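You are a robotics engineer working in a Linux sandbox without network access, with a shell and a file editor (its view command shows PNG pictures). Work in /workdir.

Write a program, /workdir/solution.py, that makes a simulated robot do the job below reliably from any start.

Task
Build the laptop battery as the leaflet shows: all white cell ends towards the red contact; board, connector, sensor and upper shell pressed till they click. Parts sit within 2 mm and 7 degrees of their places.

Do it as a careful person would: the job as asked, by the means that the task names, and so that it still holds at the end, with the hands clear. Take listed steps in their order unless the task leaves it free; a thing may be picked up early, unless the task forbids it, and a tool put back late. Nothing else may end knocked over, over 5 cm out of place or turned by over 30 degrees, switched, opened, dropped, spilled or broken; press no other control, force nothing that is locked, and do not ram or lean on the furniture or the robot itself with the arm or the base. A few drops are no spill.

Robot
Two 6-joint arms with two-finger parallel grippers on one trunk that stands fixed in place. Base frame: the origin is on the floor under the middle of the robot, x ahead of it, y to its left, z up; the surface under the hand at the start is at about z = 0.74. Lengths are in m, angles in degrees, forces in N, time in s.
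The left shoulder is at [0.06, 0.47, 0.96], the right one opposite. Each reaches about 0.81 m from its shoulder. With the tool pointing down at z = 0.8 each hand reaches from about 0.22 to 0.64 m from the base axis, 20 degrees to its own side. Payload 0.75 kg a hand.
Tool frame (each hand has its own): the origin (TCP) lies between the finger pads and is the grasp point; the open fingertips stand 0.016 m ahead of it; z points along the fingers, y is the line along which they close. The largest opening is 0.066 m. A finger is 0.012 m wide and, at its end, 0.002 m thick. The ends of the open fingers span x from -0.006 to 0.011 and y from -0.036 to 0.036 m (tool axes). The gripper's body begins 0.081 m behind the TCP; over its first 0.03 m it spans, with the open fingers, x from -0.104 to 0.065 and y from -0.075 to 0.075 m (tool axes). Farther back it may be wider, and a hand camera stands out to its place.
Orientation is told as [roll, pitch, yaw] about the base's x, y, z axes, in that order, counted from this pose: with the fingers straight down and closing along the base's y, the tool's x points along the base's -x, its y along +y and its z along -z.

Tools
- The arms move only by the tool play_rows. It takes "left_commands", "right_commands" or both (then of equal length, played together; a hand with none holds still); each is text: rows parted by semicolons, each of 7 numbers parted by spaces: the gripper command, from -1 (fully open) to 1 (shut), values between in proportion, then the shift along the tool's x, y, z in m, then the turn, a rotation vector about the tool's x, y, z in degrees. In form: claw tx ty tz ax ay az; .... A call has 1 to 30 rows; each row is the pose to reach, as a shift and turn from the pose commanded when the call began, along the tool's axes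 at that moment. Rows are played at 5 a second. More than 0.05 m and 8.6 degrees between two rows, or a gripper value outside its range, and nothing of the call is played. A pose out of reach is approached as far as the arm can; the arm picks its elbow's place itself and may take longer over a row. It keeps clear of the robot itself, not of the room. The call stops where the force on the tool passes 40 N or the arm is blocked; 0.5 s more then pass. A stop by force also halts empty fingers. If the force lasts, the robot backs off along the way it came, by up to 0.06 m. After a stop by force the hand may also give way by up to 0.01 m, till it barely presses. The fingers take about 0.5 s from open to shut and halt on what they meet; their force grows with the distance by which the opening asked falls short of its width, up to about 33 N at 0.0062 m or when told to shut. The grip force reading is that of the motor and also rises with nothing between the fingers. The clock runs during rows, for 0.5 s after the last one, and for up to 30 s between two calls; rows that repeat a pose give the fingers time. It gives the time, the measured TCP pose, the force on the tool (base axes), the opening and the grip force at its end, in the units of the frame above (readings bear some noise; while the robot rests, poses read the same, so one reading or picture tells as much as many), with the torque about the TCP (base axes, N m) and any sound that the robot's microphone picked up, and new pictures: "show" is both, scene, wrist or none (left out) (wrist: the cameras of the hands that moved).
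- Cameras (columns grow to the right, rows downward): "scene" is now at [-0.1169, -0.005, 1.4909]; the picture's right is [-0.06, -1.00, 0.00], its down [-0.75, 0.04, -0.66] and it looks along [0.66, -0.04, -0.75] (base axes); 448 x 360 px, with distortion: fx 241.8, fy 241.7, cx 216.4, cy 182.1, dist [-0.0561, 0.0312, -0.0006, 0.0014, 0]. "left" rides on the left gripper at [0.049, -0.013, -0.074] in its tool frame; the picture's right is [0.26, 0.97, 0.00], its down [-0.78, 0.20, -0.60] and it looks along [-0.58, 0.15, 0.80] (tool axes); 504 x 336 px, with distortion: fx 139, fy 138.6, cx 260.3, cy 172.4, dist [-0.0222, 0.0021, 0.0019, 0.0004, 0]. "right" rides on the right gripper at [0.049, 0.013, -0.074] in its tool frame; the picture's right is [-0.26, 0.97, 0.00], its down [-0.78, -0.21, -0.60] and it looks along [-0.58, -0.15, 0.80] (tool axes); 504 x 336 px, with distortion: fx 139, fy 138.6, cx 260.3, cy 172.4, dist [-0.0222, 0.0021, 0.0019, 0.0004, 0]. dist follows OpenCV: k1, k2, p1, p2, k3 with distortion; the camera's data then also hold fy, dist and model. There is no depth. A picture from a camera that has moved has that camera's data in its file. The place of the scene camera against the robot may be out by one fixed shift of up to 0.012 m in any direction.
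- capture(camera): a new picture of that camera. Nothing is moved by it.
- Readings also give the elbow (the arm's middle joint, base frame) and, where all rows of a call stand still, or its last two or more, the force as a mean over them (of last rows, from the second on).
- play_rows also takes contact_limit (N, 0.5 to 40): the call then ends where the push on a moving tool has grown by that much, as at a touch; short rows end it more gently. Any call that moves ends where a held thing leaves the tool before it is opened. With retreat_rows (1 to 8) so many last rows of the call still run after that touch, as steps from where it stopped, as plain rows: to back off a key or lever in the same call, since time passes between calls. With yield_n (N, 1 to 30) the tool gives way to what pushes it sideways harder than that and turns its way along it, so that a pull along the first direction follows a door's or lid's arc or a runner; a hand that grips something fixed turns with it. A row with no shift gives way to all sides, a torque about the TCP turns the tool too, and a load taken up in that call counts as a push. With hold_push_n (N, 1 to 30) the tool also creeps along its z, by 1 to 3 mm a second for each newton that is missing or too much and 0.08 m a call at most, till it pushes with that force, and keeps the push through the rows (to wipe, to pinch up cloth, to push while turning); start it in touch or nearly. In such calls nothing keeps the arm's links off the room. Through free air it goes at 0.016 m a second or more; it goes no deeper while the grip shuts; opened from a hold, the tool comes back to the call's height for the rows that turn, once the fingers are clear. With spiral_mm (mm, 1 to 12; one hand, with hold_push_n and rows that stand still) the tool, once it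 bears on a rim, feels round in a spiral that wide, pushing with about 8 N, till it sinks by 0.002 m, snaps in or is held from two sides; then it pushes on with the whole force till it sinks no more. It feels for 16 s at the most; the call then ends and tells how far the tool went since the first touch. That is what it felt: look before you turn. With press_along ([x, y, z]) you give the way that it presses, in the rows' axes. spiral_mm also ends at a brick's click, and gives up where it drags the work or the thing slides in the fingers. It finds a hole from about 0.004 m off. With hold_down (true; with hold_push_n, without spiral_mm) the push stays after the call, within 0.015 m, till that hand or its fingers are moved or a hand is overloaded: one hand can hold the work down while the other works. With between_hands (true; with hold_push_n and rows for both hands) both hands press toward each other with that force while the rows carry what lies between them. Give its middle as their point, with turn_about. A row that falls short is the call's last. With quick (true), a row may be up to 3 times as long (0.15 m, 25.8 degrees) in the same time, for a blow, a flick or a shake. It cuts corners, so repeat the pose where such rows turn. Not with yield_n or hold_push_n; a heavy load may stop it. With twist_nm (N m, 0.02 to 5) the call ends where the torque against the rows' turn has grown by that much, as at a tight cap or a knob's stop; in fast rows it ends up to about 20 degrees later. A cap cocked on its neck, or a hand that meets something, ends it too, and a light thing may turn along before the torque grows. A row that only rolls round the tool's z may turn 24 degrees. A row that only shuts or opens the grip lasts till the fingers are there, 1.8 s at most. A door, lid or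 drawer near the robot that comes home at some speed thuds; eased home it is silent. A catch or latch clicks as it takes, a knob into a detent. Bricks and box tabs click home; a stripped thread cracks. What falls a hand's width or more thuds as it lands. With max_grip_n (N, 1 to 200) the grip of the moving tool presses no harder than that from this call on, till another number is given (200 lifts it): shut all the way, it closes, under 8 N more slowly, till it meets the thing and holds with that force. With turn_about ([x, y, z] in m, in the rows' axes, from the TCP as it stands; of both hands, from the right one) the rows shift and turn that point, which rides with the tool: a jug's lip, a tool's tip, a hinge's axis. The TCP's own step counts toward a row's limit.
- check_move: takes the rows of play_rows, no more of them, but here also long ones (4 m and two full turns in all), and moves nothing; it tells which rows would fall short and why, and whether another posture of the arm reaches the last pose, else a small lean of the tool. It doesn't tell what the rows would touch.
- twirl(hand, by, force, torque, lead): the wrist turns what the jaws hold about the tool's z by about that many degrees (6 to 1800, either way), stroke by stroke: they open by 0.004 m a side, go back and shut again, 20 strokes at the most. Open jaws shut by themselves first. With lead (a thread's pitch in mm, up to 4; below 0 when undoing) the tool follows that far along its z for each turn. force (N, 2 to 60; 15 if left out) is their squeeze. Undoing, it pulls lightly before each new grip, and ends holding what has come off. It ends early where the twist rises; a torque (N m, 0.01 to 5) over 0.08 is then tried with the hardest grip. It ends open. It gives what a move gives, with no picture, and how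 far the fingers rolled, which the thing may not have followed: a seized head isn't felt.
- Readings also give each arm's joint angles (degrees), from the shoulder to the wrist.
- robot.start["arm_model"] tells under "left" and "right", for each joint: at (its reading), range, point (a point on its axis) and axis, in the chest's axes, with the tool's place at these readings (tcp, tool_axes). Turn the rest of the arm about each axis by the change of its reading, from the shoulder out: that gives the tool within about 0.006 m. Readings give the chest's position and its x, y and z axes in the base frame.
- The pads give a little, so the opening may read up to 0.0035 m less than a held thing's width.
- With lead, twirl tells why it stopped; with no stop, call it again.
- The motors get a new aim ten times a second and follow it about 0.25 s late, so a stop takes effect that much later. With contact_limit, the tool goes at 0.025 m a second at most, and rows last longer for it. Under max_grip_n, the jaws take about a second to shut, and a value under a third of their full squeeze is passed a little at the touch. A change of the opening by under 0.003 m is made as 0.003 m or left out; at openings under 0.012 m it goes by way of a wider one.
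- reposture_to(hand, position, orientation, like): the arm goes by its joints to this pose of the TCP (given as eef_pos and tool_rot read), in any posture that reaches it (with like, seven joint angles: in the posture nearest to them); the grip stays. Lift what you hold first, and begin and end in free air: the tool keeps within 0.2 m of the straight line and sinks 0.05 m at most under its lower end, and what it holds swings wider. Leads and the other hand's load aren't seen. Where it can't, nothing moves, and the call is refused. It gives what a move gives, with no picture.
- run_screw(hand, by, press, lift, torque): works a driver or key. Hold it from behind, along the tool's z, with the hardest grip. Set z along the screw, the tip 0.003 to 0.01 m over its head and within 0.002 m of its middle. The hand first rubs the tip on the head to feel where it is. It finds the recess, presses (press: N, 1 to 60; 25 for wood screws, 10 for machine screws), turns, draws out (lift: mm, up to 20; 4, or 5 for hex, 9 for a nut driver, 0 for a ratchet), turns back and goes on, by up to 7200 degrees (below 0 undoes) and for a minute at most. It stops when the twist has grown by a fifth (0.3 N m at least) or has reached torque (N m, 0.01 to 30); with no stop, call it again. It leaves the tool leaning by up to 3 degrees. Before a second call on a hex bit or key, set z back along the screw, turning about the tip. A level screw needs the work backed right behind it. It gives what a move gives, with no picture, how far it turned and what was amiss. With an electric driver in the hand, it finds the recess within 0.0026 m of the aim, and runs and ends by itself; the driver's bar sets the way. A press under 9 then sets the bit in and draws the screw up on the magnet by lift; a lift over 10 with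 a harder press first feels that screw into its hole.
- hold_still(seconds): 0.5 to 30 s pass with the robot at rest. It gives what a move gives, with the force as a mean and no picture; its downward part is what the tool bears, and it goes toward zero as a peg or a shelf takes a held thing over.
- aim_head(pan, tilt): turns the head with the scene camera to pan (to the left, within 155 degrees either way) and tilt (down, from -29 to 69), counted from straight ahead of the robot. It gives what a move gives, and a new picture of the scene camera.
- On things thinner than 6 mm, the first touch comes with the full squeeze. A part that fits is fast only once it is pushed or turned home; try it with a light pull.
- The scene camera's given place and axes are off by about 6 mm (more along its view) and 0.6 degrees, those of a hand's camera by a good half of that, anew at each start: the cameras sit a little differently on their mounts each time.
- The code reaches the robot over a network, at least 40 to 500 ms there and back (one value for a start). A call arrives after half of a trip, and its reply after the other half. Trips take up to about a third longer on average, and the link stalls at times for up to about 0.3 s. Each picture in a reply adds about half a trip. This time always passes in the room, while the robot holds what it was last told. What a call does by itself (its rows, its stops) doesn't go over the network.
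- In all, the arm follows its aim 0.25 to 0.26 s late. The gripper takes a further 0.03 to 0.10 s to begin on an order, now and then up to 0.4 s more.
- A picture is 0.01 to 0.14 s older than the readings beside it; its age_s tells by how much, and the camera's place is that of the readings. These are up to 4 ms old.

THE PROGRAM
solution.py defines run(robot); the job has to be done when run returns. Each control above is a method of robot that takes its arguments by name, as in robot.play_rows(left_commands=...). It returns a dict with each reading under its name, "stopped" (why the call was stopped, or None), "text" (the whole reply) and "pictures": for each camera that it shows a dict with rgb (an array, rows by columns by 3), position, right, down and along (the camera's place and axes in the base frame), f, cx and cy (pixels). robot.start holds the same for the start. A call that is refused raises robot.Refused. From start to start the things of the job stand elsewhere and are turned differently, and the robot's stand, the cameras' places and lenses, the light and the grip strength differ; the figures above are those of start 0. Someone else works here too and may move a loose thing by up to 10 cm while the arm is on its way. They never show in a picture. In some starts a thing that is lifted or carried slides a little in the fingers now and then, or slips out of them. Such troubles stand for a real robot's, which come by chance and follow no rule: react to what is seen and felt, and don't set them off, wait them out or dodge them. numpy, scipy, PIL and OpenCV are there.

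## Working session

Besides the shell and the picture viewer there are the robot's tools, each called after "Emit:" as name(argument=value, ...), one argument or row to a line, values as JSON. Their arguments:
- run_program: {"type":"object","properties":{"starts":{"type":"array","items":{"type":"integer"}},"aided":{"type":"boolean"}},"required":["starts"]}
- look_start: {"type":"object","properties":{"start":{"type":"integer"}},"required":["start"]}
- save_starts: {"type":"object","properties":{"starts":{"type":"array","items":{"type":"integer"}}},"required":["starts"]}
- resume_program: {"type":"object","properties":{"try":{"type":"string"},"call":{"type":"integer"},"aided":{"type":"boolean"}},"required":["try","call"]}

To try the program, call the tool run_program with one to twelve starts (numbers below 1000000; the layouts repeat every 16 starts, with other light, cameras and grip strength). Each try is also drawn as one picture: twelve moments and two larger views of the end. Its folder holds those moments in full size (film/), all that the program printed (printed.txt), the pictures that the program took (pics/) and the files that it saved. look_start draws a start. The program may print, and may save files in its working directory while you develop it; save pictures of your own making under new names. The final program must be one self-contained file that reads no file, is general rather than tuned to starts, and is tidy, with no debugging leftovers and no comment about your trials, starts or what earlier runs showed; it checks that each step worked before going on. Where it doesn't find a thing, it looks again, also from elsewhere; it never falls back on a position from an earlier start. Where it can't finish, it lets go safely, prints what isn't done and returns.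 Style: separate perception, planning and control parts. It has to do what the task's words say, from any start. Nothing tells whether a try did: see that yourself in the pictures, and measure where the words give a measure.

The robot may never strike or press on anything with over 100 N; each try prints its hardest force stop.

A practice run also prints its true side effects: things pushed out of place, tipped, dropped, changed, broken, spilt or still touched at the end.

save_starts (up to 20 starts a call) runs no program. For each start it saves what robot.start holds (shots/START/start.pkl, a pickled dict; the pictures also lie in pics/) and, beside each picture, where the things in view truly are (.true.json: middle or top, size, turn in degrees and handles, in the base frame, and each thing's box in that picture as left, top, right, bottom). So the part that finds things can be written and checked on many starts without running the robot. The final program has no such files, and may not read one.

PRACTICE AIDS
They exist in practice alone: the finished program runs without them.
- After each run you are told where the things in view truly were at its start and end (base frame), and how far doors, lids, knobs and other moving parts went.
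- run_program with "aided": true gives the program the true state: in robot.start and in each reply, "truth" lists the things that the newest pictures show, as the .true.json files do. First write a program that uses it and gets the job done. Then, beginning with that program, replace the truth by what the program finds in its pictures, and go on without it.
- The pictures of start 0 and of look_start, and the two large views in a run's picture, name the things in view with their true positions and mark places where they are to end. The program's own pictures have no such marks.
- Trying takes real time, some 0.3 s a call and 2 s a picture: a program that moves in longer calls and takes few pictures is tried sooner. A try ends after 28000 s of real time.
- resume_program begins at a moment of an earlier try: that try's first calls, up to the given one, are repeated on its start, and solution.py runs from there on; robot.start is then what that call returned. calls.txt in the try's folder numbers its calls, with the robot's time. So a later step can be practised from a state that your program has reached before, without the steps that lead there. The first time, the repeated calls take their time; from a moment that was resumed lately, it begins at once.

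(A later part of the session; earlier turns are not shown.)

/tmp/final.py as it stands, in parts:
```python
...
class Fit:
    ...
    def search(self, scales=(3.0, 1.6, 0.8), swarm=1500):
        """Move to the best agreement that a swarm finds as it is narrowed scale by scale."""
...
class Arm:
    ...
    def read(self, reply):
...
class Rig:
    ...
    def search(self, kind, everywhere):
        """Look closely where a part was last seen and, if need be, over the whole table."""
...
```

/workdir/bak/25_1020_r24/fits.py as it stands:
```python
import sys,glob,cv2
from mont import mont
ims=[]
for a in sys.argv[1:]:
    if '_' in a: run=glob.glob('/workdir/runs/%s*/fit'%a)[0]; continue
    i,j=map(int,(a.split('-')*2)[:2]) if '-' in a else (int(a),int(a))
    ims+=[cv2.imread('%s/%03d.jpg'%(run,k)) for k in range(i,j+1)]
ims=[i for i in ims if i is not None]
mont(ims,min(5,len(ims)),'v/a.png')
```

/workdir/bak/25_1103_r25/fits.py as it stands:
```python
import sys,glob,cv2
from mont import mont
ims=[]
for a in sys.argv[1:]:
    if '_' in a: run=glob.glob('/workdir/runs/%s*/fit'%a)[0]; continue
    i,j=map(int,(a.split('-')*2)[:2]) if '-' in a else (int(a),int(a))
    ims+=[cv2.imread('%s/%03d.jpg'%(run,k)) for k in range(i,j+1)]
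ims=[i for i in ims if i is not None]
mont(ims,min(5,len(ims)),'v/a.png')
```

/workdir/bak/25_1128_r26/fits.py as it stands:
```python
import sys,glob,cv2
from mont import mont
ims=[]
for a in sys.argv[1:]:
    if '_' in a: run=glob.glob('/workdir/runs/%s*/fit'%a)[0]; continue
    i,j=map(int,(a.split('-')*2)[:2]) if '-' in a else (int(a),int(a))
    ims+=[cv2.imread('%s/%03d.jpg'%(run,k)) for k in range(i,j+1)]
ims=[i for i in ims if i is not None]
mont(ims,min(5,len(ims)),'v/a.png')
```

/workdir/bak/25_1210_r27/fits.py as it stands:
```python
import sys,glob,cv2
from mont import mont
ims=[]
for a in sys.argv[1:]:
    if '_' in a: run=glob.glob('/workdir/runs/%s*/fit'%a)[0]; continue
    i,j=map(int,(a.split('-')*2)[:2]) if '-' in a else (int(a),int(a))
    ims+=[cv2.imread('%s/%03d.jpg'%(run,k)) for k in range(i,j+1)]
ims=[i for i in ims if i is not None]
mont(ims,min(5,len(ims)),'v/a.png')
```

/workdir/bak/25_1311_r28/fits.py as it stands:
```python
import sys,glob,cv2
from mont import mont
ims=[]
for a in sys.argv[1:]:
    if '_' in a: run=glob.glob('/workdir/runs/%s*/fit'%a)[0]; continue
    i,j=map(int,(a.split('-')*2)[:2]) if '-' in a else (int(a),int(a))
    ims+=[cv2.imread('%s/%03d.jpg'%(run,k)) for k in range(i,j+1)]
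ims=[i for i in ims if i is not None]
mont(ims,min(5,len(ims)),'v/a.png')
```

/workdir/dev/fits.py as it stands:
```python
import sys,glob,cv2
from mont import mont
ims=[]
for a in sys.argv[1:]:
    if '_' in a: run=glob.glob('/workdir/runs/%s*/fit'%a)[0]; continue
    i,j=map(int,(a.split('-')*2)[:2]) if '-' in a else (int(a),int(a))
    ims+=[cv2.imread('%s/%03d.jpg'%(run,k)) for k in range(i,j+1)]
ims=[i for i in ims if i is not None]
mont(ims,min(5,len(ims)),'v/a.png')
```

```bash
cd /workdir && sed -n 150,290p src/d_detect.py
```

```text
    def sharpness(self, view, points):
        """Pixels for each square mm of table at these points."""
        rays = points - view.pose[:3, 3]
        return view.lens[0, 0] ** 2 * np.abs(rays[..., 2]) / np.linalg.norm(rays, axis=-1) ** 3

    def plan(self, colour, points):
        """How much the pictures together show a colour at a grid of points."""
        total, weight = 0.0, 0.01
        for view, seen, free in zip(self.views, self.tones, self.open):
            trust = np.minimum(self.sharpness(view, points), 0.15) * sample(view, free, points)
            total, weight = total + trust * sample(view, nearness(seen, colour), points), weight + trust
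        return np.float32(total / weight)

    def marks(self, mark, count, liking):
        """The likeliest places of a mark, as poses, and how much each is on a rest."""
        points, half = level(self.XS, self.YS, TABLE_Z + mark.height), np.array([mark.width, mark.length]) / 2
        plan, yaws, scores = self.plan(mark.colour, points), np.arange(0, 180, 6), []
        span = np.arange(-int(half[1] / self.STEP) - 8, int(half[1] / self.STEP) + 9) * self.STEP
        for yaw in yaws:
            local = apply(turn(Z, -yaw), level(span, span, 0.0))[..., :2]

            def mean(centre, size):
                box = np.clip(0.5 - (np.abs(local - centre) - size).max(-1) / self.STEP, 0, 1)
                return cv2.filter2D(plan, -1, np.float32(box / box.sum()))

            flanks = [mean(side * (half + 7) * axis, np.where(axis, 3, half)) for axis in np.eye(2) for side in (-1, 1)]
            scores.append(mean(0, half) - 0.5 * np.max(flanks, 0) - 0.6 * np.mean(flanks, 0))
        best, yaw = np.max(scores, 0), yaws[np.argmax(scores, 0)]
        best *= np.exp(3 * liking(points, self.on_rest))
        for _ in range(count):
            cell = np.unravel_index(best.argmax(), best.shape)
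            spot = shift(points[cell]) @ turn(Z, yaw[cell])
            yield spot, float(self.on_rest[cell])
            best[(np.abs(apply(inv(spot), points)[..., :2]) < half * (1, 1.5) + (6, 0)).all(-1)] = -1

    def judge(self, kind, mark, spot, grounds):
        """How well the pictures' tones and edges bear out a part at a spot, and its pose."""
        point = spot[None, None, :3, 3]
        worth = [float((self.sharpness(view, point) * sample(view, free, point))[0, 0])
                 for view, free in zip(self.views, self.open)]
        views = [self.views[k] for k in np.argsort(worth)[::-1][:3] if worth[k] > 0]
        best = -1.0, spot
        for rest, ground in itertools.product(mark.rests, grounds):
            T = spot @ rest @ shift(np.negative(mark.middle))
            T[2, 3] = TABLE_Z + ground + kind.height(T)
            shares = [likeness(view, (kind.shape, T), view.hand + self.known + self.backdrop, 6) for view in views]
            shares = [share[1] for share in shares if share]
            if shares and np.median(shares) > best[0]:
                best = np.median(shares), T
        share, T = best
        return share + 2 * (self.edges_seen(kind, T, views) - 0.15 if share > -0.5 else 0), T

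    def edges_seen(self, kind, T, views):
        """How well a part's edges agree with the pictures, each of which may be a little out."""
        def place(x):
            return [(kind.shape, about(shift(T[:3, 3]), x) @ T)]

        fits = [Fit([(view, place, view.hand + self.known + self.backdrop)], (4, 4, 1.5, 0.3, 0.3, 5), reach=500.0)
                for view in views]
        fits = [fit.search((1.6, 0.8), 300).rate(fit.outlines()) for fit in fits]
        return np.median([fit.agreement for fit in fits if fit.length] or [0.15])

    def find(self, kind, mark, count, liking):
        """Scores and poses of things that may be parts of a kind; liking(points, on_rest) adds to the score."""
        for spot, on_rest in self.marks(mark, count, liking):
            in_shell = any(shape.clearance(apply(inv(T), np.r_[spot[:2, 3], TABLE_Z])) < 0.1 for shape, T in self.backdrop)
            grounds = (FLOOR, RIM) if in_shell else (REST_HEIGHT * min(1, 2.5 * on_rest),)
            score, T = self.judge(kind, mark, spot, grounds)
            yield score + liking(spot[:3, 3], on_rest), T

    def clutter(self, parts):
        """What else is on the table. Space is free over bare table and where pictures look through
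        it at bare table. That makes thin things too low, and wide ones that hide nothing too high."""
        plain = [(np.abs(seen - tones(TABLE_TONE)) < (0.09, 0.09, 0.2)).all(-1) * free
                 for seen, free in zip(self.tones, self.open)]
        pink = [np.float32(nearness(seen, PINK) > 0.3) * free for seen, free in zip(self.tones, self.open)]
        bare = list(map(np.maximum, plain, pink))

        def share(images, height):
            points = level(Clutter.XS, Clutter.YS, TABLE_Z + height)
            shown, seen = (sum(map(sample, self.views, each, itertools.repeat(points))) for each in (images, self.open))
            return shown / (seen + 0.1)

        known = np.any([shape.clearance(apply(inv(T), level(Clutter.XS, Clutter.YS, T[2, 3]))) < 18
                        for shape, T in parts], 0)
        low = share(bare, 3) > 0.35
        standing, heights = ~low & ~known & (np.cumsum(low, 0) > 2), np.zeros(low.shape, np.float32)
        flat = cv2.erode(np.uint8(standing & (np.cumsum(low[::-1], 0)[::-1] > 12)), np.ones((15, 15)))
        flat = cv2.dilate(flat, np.ones((25, 25))) > 0
        for height in range(10, 130, 8):
            points = level(Clutter.XS, Clutter.YS, TABLE_Z + height)
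            through = [cv2.erode(sample(view, image, points), np.ones((3, 3))) for view, image in zip(self.views, bare)]
            standing &= cv2.erode(share(bare, height), np.ones((3, 3))) < 0.35
            heights[standing & (np.max(through, 0) < 0.9)] = 1.2 * height + 10
            standing &= ~flat
        rests = cv2.morphologyEx(np.uint8(share(pink, REST_HEIGHT) > 0.4), cv2.MORPH_CLOSE, np.ones((9, 9))) > 0
        return Clutter(heights, known | (share(plain, 3) > 0.45), rests)


class Clutter:
    """Maps of how high other things may stand on the table, of how much of it is bare, and of the rests.
    Posts, which stand alone and are easily tipped, are told from the others."""

    STEP = 6.0
    XS, YS = np.arange(200, 800, STEP), np.arange(-600, 600, STEP)

    def __init__(self, heights, bare, rests):
        _, labels, stats, _ = cv2.connectedComponentsWithStats(np.uint8(heights > 0), connectivity=4)
        alone = stats[labels, cv2.CC_STAT_AREA] < 80
        self.posts, self.others = self.sloped(heights * alone), self.sloped(heights * ~alone)
        self.beside = cv2.dilate(np.uint8(heights > 0), np.ones((7, 7)))
        self.room = cv2.distanceTransform(np.uint8(bare & ~rests), cv2.DIST_L2, 3) * self.STEP
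        self.ground = TABLE_Z + REST_HEIGHT * cv2.blur(np.float32(rests), (3, 3))

    def sloped(self, heights):
        heights = cv2.dilate(heights, np.ones((3, 3)))
        for _ in range(12):
            heights = np.maximum(heights, cv2.dilate(heights, np.ones((3, 3))) - 2 * self.STEP)
        return heights

    def at(self, image, points):
        cells = np.rint((points[..., :2] - (self.XS[0], self.YS[0])) / self.STEP).astype(int)
        return image[cells[..., 0].clip(0, len(self.XS) - 1), cells[..., 1].clip(0, len(self.YS) - 1)]

    def depth(self, points):
        """How deep each set of points reaches into what may stand there; posts count most."""
        posts, others = (np.where(heights > 0, TABLE_Z + heights - points[..., 2], 0).max(-1).clip(0)
                         for heights in (self.at(self.posts, points), self.at(self.others, points)))
        return posts + 0.3 * others

    def cost(self, tips, body):
        """For a stack of hands: what it costs to have the fingertips in a rest and the body in other things."""
        sunk = (self.at(self.ground, tips) - tips[..., 2].clip(TABLE_Z)).max(-1).clip(0)
        return 0.35 * sunk ** 2 + 0.3 * self.depth(body)
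```

View /workdir/v/a.png

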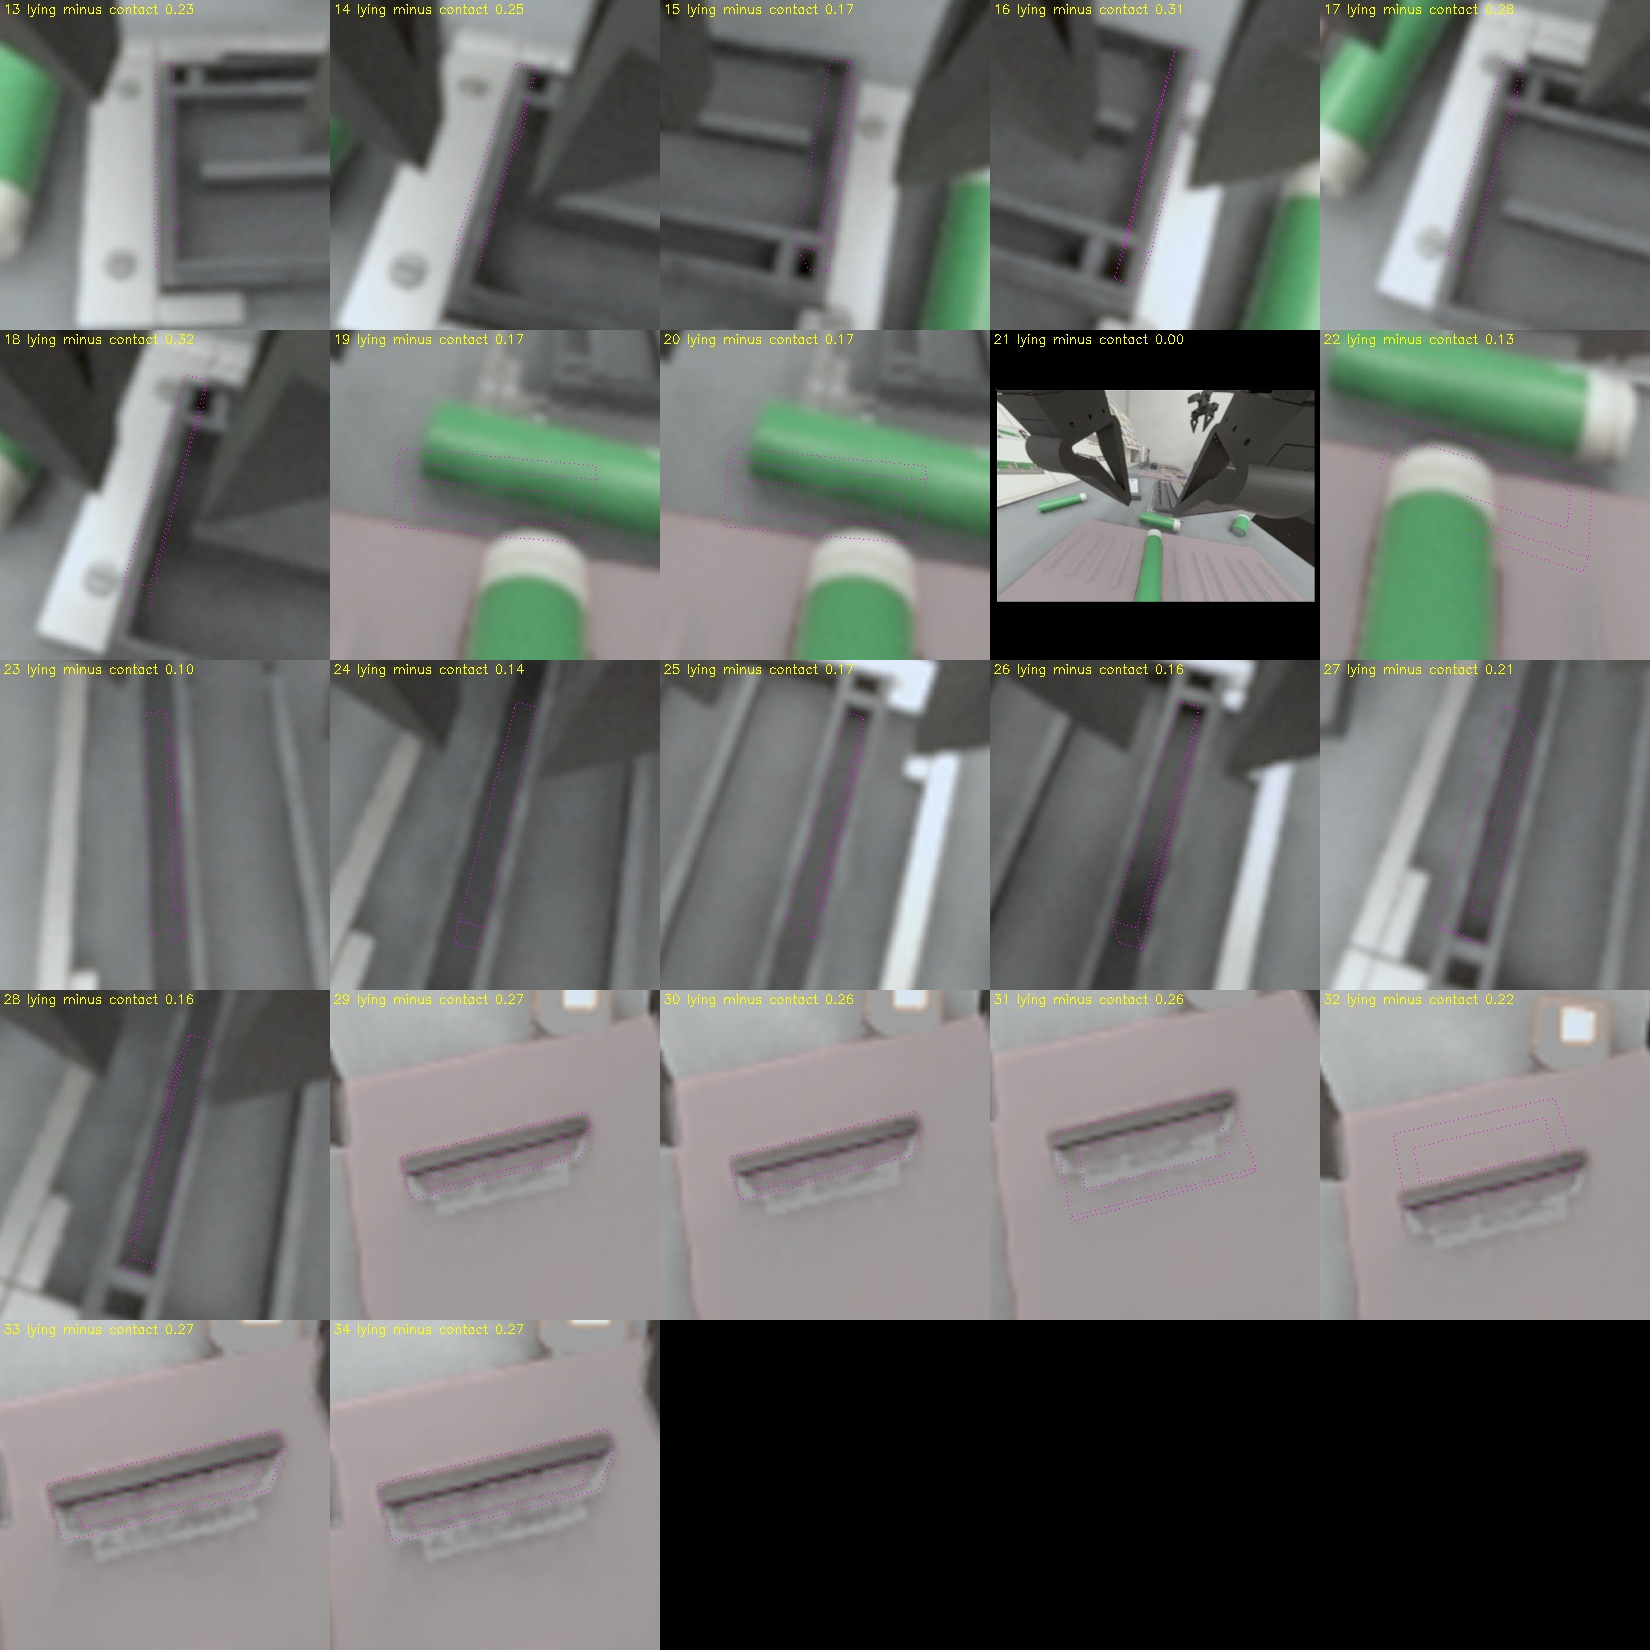

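```bash
cd /workdir && cat dev/cases.py; cat dev/resurvey.py; cat dev/t_sv.py | head -30; python3 - <<'E'
import glob,re
rows=[]
for f in sorted(glob.glob('/workdir/runs/02[2-8]_*/log.txt')):
    L=open(f).read().split('\n')
    for i,l in enumerate(L):
        m=re.search(r'fit (\d+) lying minus contact agr ([\d.-]+) len (\d+) .* share ([\d.-]+)',l)
        if m and i+1<len(L):
            t=re.search(r'err \[(.*?)\]',L[i+1])
            if t:
                e=[float(x) for x in t.group(1).split()]
                rows.append((f.split('/')[-2],int(m.group(1)),float(m.group(2)),int(m.group(3)),float(m.group(4)),sum(x*x for x in e)**.5,'UNSEEN' in L[i+1]))
good=[r for r in rows if r[5]<4]; bad=[r for r in rows if r[5]>25]
print(len(rows),len(good),len(bad))
print('good, low share');[print(r) for r in good if r[4]<0.15]
print('bad');[print(r) for r in bad]
E
```

```text
from lib import *
def cases(run):
    out=[]
    for f in sorted(glob.glob('/workdir/runs/%s*/cases.pkl'%run)):
        for c in pickle.load(open(f,'rb')): c['dir']=os.path.dirname(f); c['name']=c['dir'].split('/')[-1][:3]+'_'+c['dir'].split('start')[-1]+':%d'%c['fit']; out.append(c)
    return out
@functools.lru_cache(None)
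def pics_of(d,side):
    fs=sorted(glob.glob('%s/pics/*_%s.json'%(d,side)),key=lambda f:int(os.path.basename(f).split('_')[0])); js=[json.load(open(f)) for f in fs]
    return fs,js,np.array([j['position'] for j in js])*1000
def view_of(c,w):
    fs,js,P=pics_of(c['dir'],w['side']); s=1 if w['side']=='left' else -1
    T=Chain([60,470*s,960]).forward(w['q']); p=apply(T,[49,-13*s,-74])
    n=np.array([int(os.path.basename(f).split('_')[0]) for f in fs])
    d=np.linalg.norm(P-p,axis=1); k=np.argmin(d+0.02*abs(n-w['n']*1.08)) if 'told' not in w else np.argmin(np.linalg.norm(P-w['told'],axis=1)+1e-4*abs(n-w['n']))
    j=dict(js[k]); j['rgb']=cv2.imread(fs[k][:-5]+'.png')[:,:,::-1]
    v=View(j,w['gain']); v.pose,v.tool,v.gap,v.q=w['pose'],w['tool'],w['gap'],w['q']; v.off=apply(inv(T),P[k]); v.file=fs[k]; v.side=w['side']; return v
def crop(v,T,kind,size=420,hmax=65,gamma=.6,flip=-1):
    px=v.project(apply(T,np.concatenate(kind.shape.corners)))
    lo,hi=px.min(0).clip(0),px.max(0).clip(max=(503,335)); m=(lo+hi)/2; h=min(max(hi-lo)/2+6,hmax)
    z=size/2/h*flip; M=np.array([[z,0,size/2-z*m[0]],[0,z,size/2-z*m[1]]])
    im=cv2.warpAffine(v.rgb.clip(0,255).astype(np.uint8)[:,:,::-1],M,(size,size),flags=cv2.INTER_CUBIC)
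    return ((im/255.)**gamma*255).astype(np.uint8),M
def draw(im,M,v,bodies,others=(),col=(255,0,255)):
    o=Outline(v,bodies,others,400)
    if len(o.edge):
        for u,w in o.locate(o.edges(bodies))[0]@M[:,:2].T+M[:,2]:
            if 0<=u<im.shape[1]-1 and 0<=w<im.shape[0]-1: im[int(w+.5),int(u+.5)]=col
    return im
from lib import *
def all_runs(): return [os.path.dirname(os.path.dirname(f)) for f in sorted(glob.glob('/workdir/runs/*/st/0.pkl'))]
def _pic(f):
    j=json.load(open(f)); j['rgb']=cv2.imread(f[:-5]+'.png')[:,:,::-1]; return j
def layout_truth(s):
    """kind, pose of all parts at the start of a layout, from every run's printed truth and the shots"""
    names={k.name:k for k in KINDS}; seen={}
    for f in glob.glob('/workdir/shots/*/pics/*.true.json'):
        if int(f.split('/')[-3])%16!=s%16: continue
        for t in json.load(open(f))['things']:
            if t['name'] in names: seen[t['name'],tuple(np.round(t['centre'],2)[:2])]=(names[t['name']],truth_pose(t))
    return list(seen.values())
def resurvey(d):
    S=pickle.load(open(d+'/st/0.pkl','rb')); s=int(d.split('start')[-1]); views=[]
    num=lambda f:int(os.path.basename(f).split('_')[0])
    for side,sign,A in zip(('left','right'),(1,-1),S['arms']):
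        fs=sorted(glob.glob('%s/pics/*_%s.json'%(d,side)),key=num)[1:10]
        chain=Chain([60,470*sign,960]); cal=Calibration(chain); cal.x,cal.P,cal.q=A['cal']
        R=np.array([[.26*sign,.97,0],[-.78,.205*sign,-.6],[-.58,.15*sign,.8]]).T
        m=pickle.load(open('/workdir/dev/mount0.pkl','rb'))[side]
        for f,gap in zip(fs,(66,66,66,66,66,66,36,66,36)):
            v=View(_pic(f),A['gain']); v.q=chain.inverse(v.told@inv(m)); v.gap=gap; v.side=side
            cal.move_to(v.q); v.tool=cal.tool(v.q); v.pose=v.tool@A['mount']; v.file=f; views.append(v)
    sc=View(_pic(sorted(glob.glob(d+'/pics/*_scene.json'),key=num)[1])); sc.rgb*=table_gain(sc,S['shell'])
    F=S['shell']@shift(-SHELL_AT(s))
    return S,views,sc,[(k,F@T) for k,T in layout_truth(s)]
from resurvey import *
runs=all_runs()[int(sys.argv[1])::2]; out=[]
for d in runs:
    S,views,sc,truth=resurvey(d); B=Bench(); B.shell=S['shell']
    sv=Survey(views+[sc],[(SHELL_SOLID,B.shell)]); t0=time.process_time()
    es=sv.edges_seen; last=[0]
    def spy(*a): last[0]=es(*a); return last[0]
    sv.edges_seen=spy
    for kind in KINDS:
        liking=functools.partial(B.liking,kind,True); mark=kind.marks[0]
        for spot,on_rest in sv.marks(mark,len(kind.places)+5,liking):
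            last[0]=.15; score,T=sv.judge(kind,mark,spot,(REST_HEIGHT*min(1,2.5*on_rest),))
            ts=[np.linalg.norm((t-T)[:2,3]) for k,t in truth if k is kind]; off=min(ts+[999])
            out.append(dict(run=os.path.basename(d),kind=KINDS.index(kind),share=score-2*(last[0]-.15),agr=last[0],like=float(liking(spot[:3,3],on_rest)),on_rest=on_rest,off=off,T=T,which=int(np.argmin(ts)) if ts else -1,n=len(ts)))
    print(d,'%.0f'%(time.process_time()-t0),flush=True)
pickle.dump(out,open('/workdir/dev/sv%s.pkl'%sys.argv[1],'wb'))
1040 645 32
good, low share
('023_start125', 18, 0.21, 256, 0.12, 1.7549928774784245, False)
('023_start128', 17, 0.22, 289, -0.11, 3.7, False)
('023_start128', 18, 0.21, 288, -0.11, 3.8131351929875237, False)
('023_start155', 18, 0.2, 260, 0.11, 0.9486832980505138, False)
('024_start144', 15, 0.29, 219, 0.08, 3.9774363602702683, False)
('024_start144', 16, 0.28, 222, -0.01, 1.452583904633395, False)
('024_start144', 19, 0.29, 486, -0.2, 2.1563858652847827, False)
('024_start144', 20, 0.29, 487, -0.24, 1.224744871391589, False)
('024_start144', 25, 0.2, 294, -0.44, 3.3541019662496843, True)
('024_start144', 27, 0.2, 226, 0.12, 0.5916079783099616, False)
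('024_start144', 28, 0.2, 226, 0.11, 0.58309518948453, False)
('025_start161', 24, 0.22, 312, -0.24, 3.6851051545376556, False)
('026_start153', 22, 0.2, 255, -0.07, 0.9110433579144299, False)
('026_start153', 23, 0.2, 256, -0.08, 0.9055385138137417, False)
('026_start160', 12, 0.24, 210, -0.0, 2.280350850198276, False)
('026_start160', 13, 0.24, 213, -0.06, 1.0488088481701514, False)
('026_start160', 16, 0.19, 476, -0.57, 1.0099504938362076, True)
('026_start160', 17, 0.19, 480, -0.59, 0.9055385138137417, True)
('026_start160', 30, 0.2, 299, -0.23, 3.3, False)
('027_start168', 17, 0.25, 483, 0.11, 1.4696938456699067, False)
('027_start168', 18, 0.25, 488, 0.09, 1.02469507659596, False)
('027_start170', 15, 0.23, 219, -0.34, 2.85832118559129, True)
('027_start170', 16, 0.23, 219, -0.39, 1.9672315572906, True)
('028_start181', 29, 0.27, 214, -0.09, 3.1953090617340916, False)
('028_start181', 30, 0.26, 214, -0.16, 1.624807680927192, False)
('028_start181', 33, 0.27, 471, -0.63, 3.0430248109405875, True)
('028_start181', 34, 0.27, 479, -0.7, 1.972308292331602, True)
('028_start183', 14, 0.24, 213, -0.2, 3.5791060336346563, False)
('028_start183', 15, 0.24, 218, -0.22, 2.3958297101421877, False)
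('028_start183', 18, 0.2, 483, -0.06, 2.9899832775452104, False)
('028_start183', 19, 0.19, 488, -0.08, 2.569046515733026, False)
bad
('022_start131', 12, 0.23, 214, -2.69, 65.0261485865494, True)
('023_start118', 27, 0.23, 215, 0.65, 67.6689736880943, False)
('023_start118', 28, 0.15, 235, 0.18, 62.228128687917334, False)
('023_start118', 29, 0.23, 234, 0.28, 66.93496843952344, False)
('023_start118', 31, 0.2, 485, 0.63, 67.72097164099169, False)
('023_start118', 34, 0.29, 270, -9.66, 72.70770248054879, True)
('023_start118', 35, 0.28, 291, -1.21, 76.92866825832877, True)
('023_start118', 36, 0.28, 287, -1.19, 76.66094181524252, True)
('024_start171', 36, 0.24, 143, 0.03, 68.5552332065175, False)
('024_start171', 37, 0.24, 143, 0.04, 68.3460313405248, False)
('024_start171', 38, 0.13, 249, -0.4, 58.157458679003504, True)
('024_start171', 39, 0.29, 99, 0.0, 73.9044653590025, False)
('024_start171', 42, 0.22, 303, -0.4, 68.65711907733967, True)
('024_start171', 43, 0.22, 303, -0.39, 68.55727532508858, True)
('025_start149', 26, 0.11, 48, 0.0, 35.111394162009574, True)
('026_start160', 18, 0.26, 228, -0.36, 118.48856484910263, True)
('028_start181', 13, 0.23, 136, 0.31, 316.21266578048386, False)
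('028_start181', 14, 0.25, 263, 0.24, 315.89377961587024, False)
('028_start181', 15, 0.17, 221, 0.6, 316.9206525299353, False)
('028_start181', 16, 0.31, 453, 0.62, 317.87335528477377, False)
('028_start181', 17, 0.28, 183, 0.77, 316.22363921756386, False)
('028_start181', 18, 0.32, 326, 0.65, 316.2609839989751, False)
('028_start181', 19, 0.17, 242, -0.81, 370.99203495493, True)
('028_start181', 20, 0.17, 242, -0.82, 370.6807925965412, True)
('028_start181', 21, 0.0, 0, 0.0, 353.60787604350674, True)
('028_start181', 22, 0.13, 203, -0.31, 377.1797051804352, True)
('028_start181', 23, 0.1, 241, 0.59, 285.27984506445597, False)
('028_start181', 24, 0.14, 393, 0.52, 285.8033939616533, False)
('028_start181', 25, 0.17, 231, 0.43, 288.6406243064202, False)
('028_start181', 26, 0.16, 536, 0.63, 287.3668213277239, False)
('028_start181', 27, 0.21, 270, 0.38, 298.2824332742376, False)
('028_start181', 28, 0.16, 537, 0.75, 297.4053799109895, False)
```

```bash
cd /workdir && dev/py dev/fits.py 028_start175 106-107 112-115
```

```text
(no output)
```

View /workdir/v/a.png

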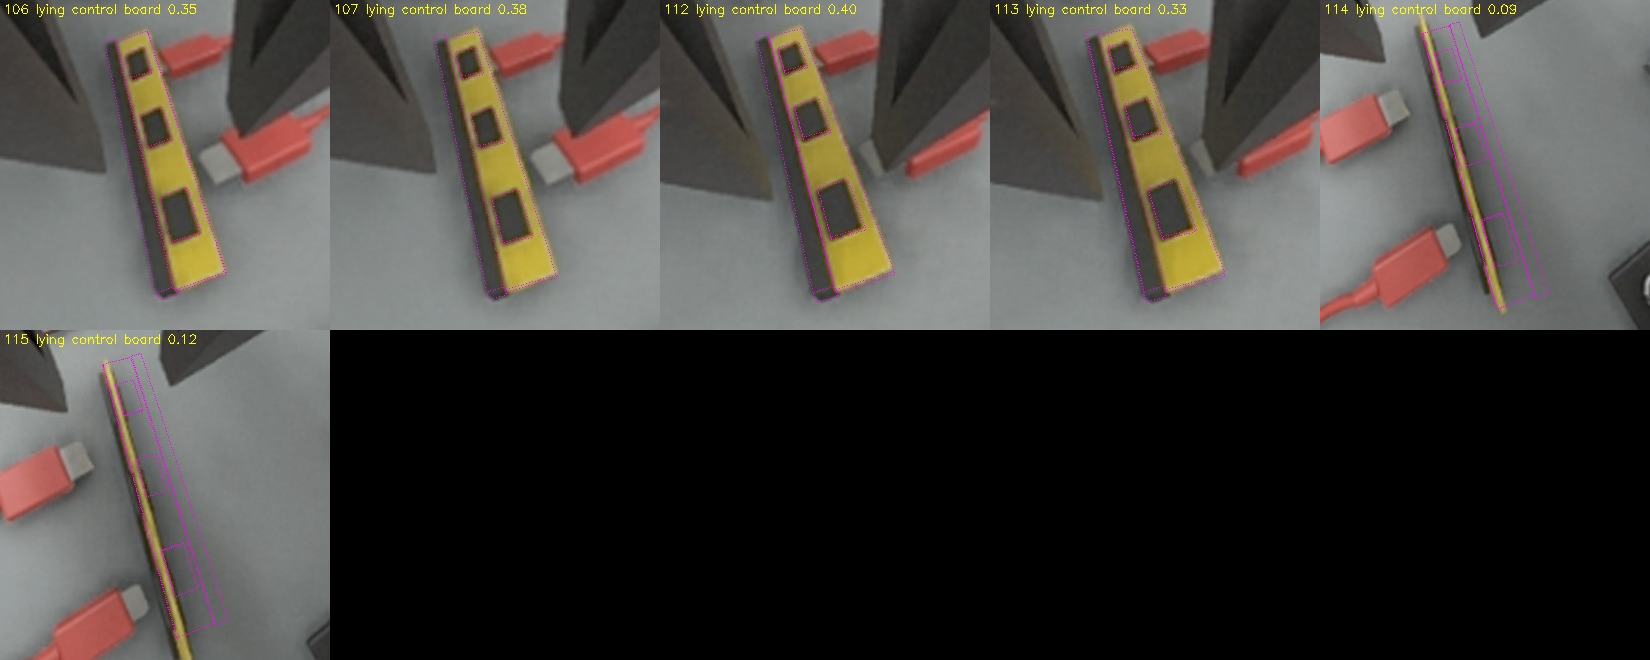

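```bash
cd /workdir && python3 - <<'E'
import glob,re,collections
R=collections.defaultdict(list)
need={'minus contact':1,'bridge contact':2,'plus contact':1,'control board':1,'connector':1,'heat sensor':1,'battery cell':6,'upper battery shell':1}
for f in sorted(glob.glob('/workdir/runs/02[3-8]_*/log.txt')):
    L=open(f).read().split('=== STEP 0')[0].split('\n')
    for l in L:
        m=re.search(r'found ([a-z ]+) (\(.*)',l)
        if m:
            c=[tuple(map(float,x.split(','))) for x in re.findall(r'\((.*?)\)',m.group(2))]; n=need[m.group(1)]
            R[m.group(1)].append((round(c[n-1][0]-c[n][0],2),c[n-1],c[n],f.split('/')[-2]))
for k,v in R.items():
    print(k,len(v)); [print('  ',x) for x in sorted(v)[:6]]; print('   lowest', [(x[1][0],x[3][9:]) for x in sorted(v,key=lambda x:x[1][0])[:6]])
E
```

```text
minus contact 66
   (0.05, (0.76, 460.0, 112.0, 749.0), (0.71, 375.0, -185.0, 755.0), '028_start181')
   (0.19, (1.23, 348.0, -232.0, 753.0), (1.04, 440.0, 78.0, 749.0), '028_start176')
   (0.24, (0.7, 395.0, -238.0, 755.0), (0.46, 605.0, -248.0, 755.0), '028_start185')
   (0.25, (0.73, 402.0, -230.0, 754.0), (0.48, 612.0, -235.0, 755.0), '027_start169')
   (0.29, (1.14, 425.0, -252.0, 754.0), (0.85, 458.0, 62.0, 749.0), '024_start136')
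   (0.31, (1.17, 362.0, -110.0, 755.0), (0.86, 425.0, -122.0, 755.0), '023_start129')
   lowest [(0.69, '141'), (0.7, '177'), (0.7, '185'), (0.73, '169'), (0.74, '173'), (0.75, '165')]
bridge contact 66
   (0.01, (0.32, 378.0, -182.0, 751.0), (0.31, 575.0, 55.0, 749.0), '026_start163')
   (0.05, (0.43, 798.0, 130.0, 749.0), (0.38, 795.0, 185.0, 749.0), '023_start132')
   (0.45, (0.78, 342.0, -280.0, 752.0), (0.33, 435.0, -245.0, 755.0), '028_start176')
   (0.46, (0.72, 478.0, -132.0, 755.0), (0.26, 425.0, 300.0, 755.0), '028_start202')
   (0.46, (0.95, 415.0, -305.0, 755.0), (0.49, 335.0, 152.0, 755.0), '026_start152')
   (0.48, (0.71, 325.0, -120.0, 753.0), (0.23, 405.0, 338.0, 755.0), '026_start158')
   lowest [(0.32, '163'), (0.43, '132'), (0.71, '158'), (0.72, '202'), (0.74, '160'), (0.78, '176')]
plus contact 66
   (0.06, (0.77, 390.0, -335.0, 755.0), (0.71, 438.0, -455.0, 749.0), '024_start162')
   (0.07, (0.78, 385.0, -342.0, 755.0), (0.71, 430.0, -458.0, 749.0), '027_start194')
   (0.09, (0.81, 400.0, -345.0, 755.0), (0.72, 442.0, -460.0, 749.0), '028_start210')
   (0.09, (0.98, 412.0, -285.0, 755.0), (0.89, 428.0, -412.0, 749.0), '026_start160')
   (0.11, (1.0, 412.0, -280.0, 755.0), (0.89, 445.0, -410.0, 749.0), '023_start124')
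   (0.14, (0.86, 390.0, -350.0, 755.0), (0.72, 435.0, -465.0, 749.0), '026_start178')
   lowest [(0.68, '143'), (0.76, '134'), (0.77, '118'), (0.77, '162'), (0.78, '194'), (0.8, '132')]
control board 66
   (0.52, (-0.04, 363.0, -41.0, 743.0), (-0.56, 422.0, -482.0, 743.0), '023_start124')
   (0.78, (0.26, 344.0, -59.0, 743.0), (-0.52, 415.0, -422.0, 743.0), '024_start133')
   (0.88, (0.74, 353.0, -312.0, 744.0), (-0.14, 406.0, -292.0, 748.0), '026_start160')
   (0.91, (0.86, 624.0, -115.0, 743.0), (-0.05, 639.0, -164.0, 743.0), '027_start179')
   (0.93, (0.69, 619.0, -144.0, 743.0), (-0.24, 573.0, -174.0, 749.0), '026_start187')
   (0.94, (0.74, 646.0, -136.0, 743.0), (-0.2, 688.0, -109.0, 743.0), '028_start219')
   lowest [(-0.04, '124'), (0.26, '133'), (0.47, '165'), (0.52, '181'), (0.6, '149'), (0.68, '128')]
connector 66
   (1.25, (1.07, 315.0, -268.0, 743.0), (-0.18, 440.0, -552.0, 743.0), '025_start149')
   (1.32, (1.2, 350.0, 0.0, 743.0), (-0.12, 570.0, 525.0, 743.0), '028_start202')
   (1.33, (1.09, 595.0, -265.0, 745.0), (-0.24, 500.0, 405.0, 743.0), '026_start157')
   (1.37, (1.15, 338.0, -202.0, 744.0), (-0.22, 515.0, 408.0, 743.0), '024_start140')
   (1.43, (1.29, 310.0, -260.0, 743.0), (-0.14, 435.0, -545.0, 743.0), '027_start165')
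   (1.45, (1.26, 340.0, -195.0, 744.0), (-0.19, 518.0, 415.0, 743.0), '027_start172')
   lowest [(1.07, '149'), (1.09, '157'), (1.15, '124'), (1.15, '140'), (1.15, '173'), (1.18, '141')]
heat sensor 66
   (0.03, (0.34, 450.0, -408.0, 743.0), (0.31, 382.0, -68.0, 743.0), '023_start125')
   (0.29, (0.59, 345.0, -282.0, 743.0), (0.3, 492.0, -318.0, 743.0), '023_start155')
   (0.47, (0.76, 355.0, -282.0, 743.0), (0.29, 502.0, -315.0, 743.0), '027_start203')
   (0.53, (0.88, 332.0, -290.0, 743.0), (0.35, 478.0, -325.0, 743.0), '026_start187')
   (0.55, (0.94, 295.0, 2.0, 743.0), (0.39, 460.0, -315.0, 743.0), '028_start177')
   (0.57, (0.87, 392.0, -135.0, 746.0), (0.3, 450.0, -355.0, 743.0), '024_start133')
   lowest [(0.34, '125'), (0.59, '155'), (0.76, '203'), (0.83, '120'), (0.87, '133'), (0.88, '187')]
battery cell 66
   (0.69, (0.65, 619.0, 174.0, 749.0), (-0.04, 600.0, 32.0, 749.0), '023_start132')
   (0.78, (0.92, 621.0, 253.0, 749.0), (0.14, 584.0, 165.0, 749.0), '025_start148')
   (0.8, (1.07, 605.0, 174.0, 749.0), (0.27, 601.0, 151.0, 749.0), '026_start160')
   (0.95, (1.05, 612.0, 212.0, 749.0), (0.1, 442.0, 89.0, 749.0), '026_start152')
   (0.98, (0.91, 624.0, 258.0, 749.0), (-0.07, 598.0, 37.0, 749.0), '027_start180')
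   (1.02, (1.16, 459.0, 158.0, 749.0), (0.14, 657.0, 196.0, 749.0), '028_start183')
   lowest [(0.65, '132'), (0.73, '187'), (0.74, '173'), (0.85, '141'), (0.87, '159'), (0.88, '150')]
upper battery shell 66
   (1.25, (1.69, 600.0, -8.0, 748.0), (0.44, 750.0, -68.0, 748.0), '028_start183')
   (1.26, (1.52, 314.0, 142.0, 748.0), (0.26, 800.0, 245.0, 748.0), '025_start148')
   (1.28, (1.78, 593.0, -2.0, 748.0), (0.5, 673.0, -58.0, 748.0), '024_start135')
   (1.3, (1.71, 596.0, -12.0, 748.0), (0.41, 750.0, -73.0, 748.0), '023_start119')
   (1.32, (1.67, 529.0, -67.0, 748.0), (0.35, 310.0, 228.0, 748.0), '024_start162')
   (1.36, (1.76, 598.0, 75.0, 748.0), (0.4, 537.0, 209.0, 748.0), '024_start171')
   lowest [(1.47, '132'), (1.5, '164'), (1.52, '148'), (1.52, '157'), (1.52, '165'), (1.53, '133')]
```

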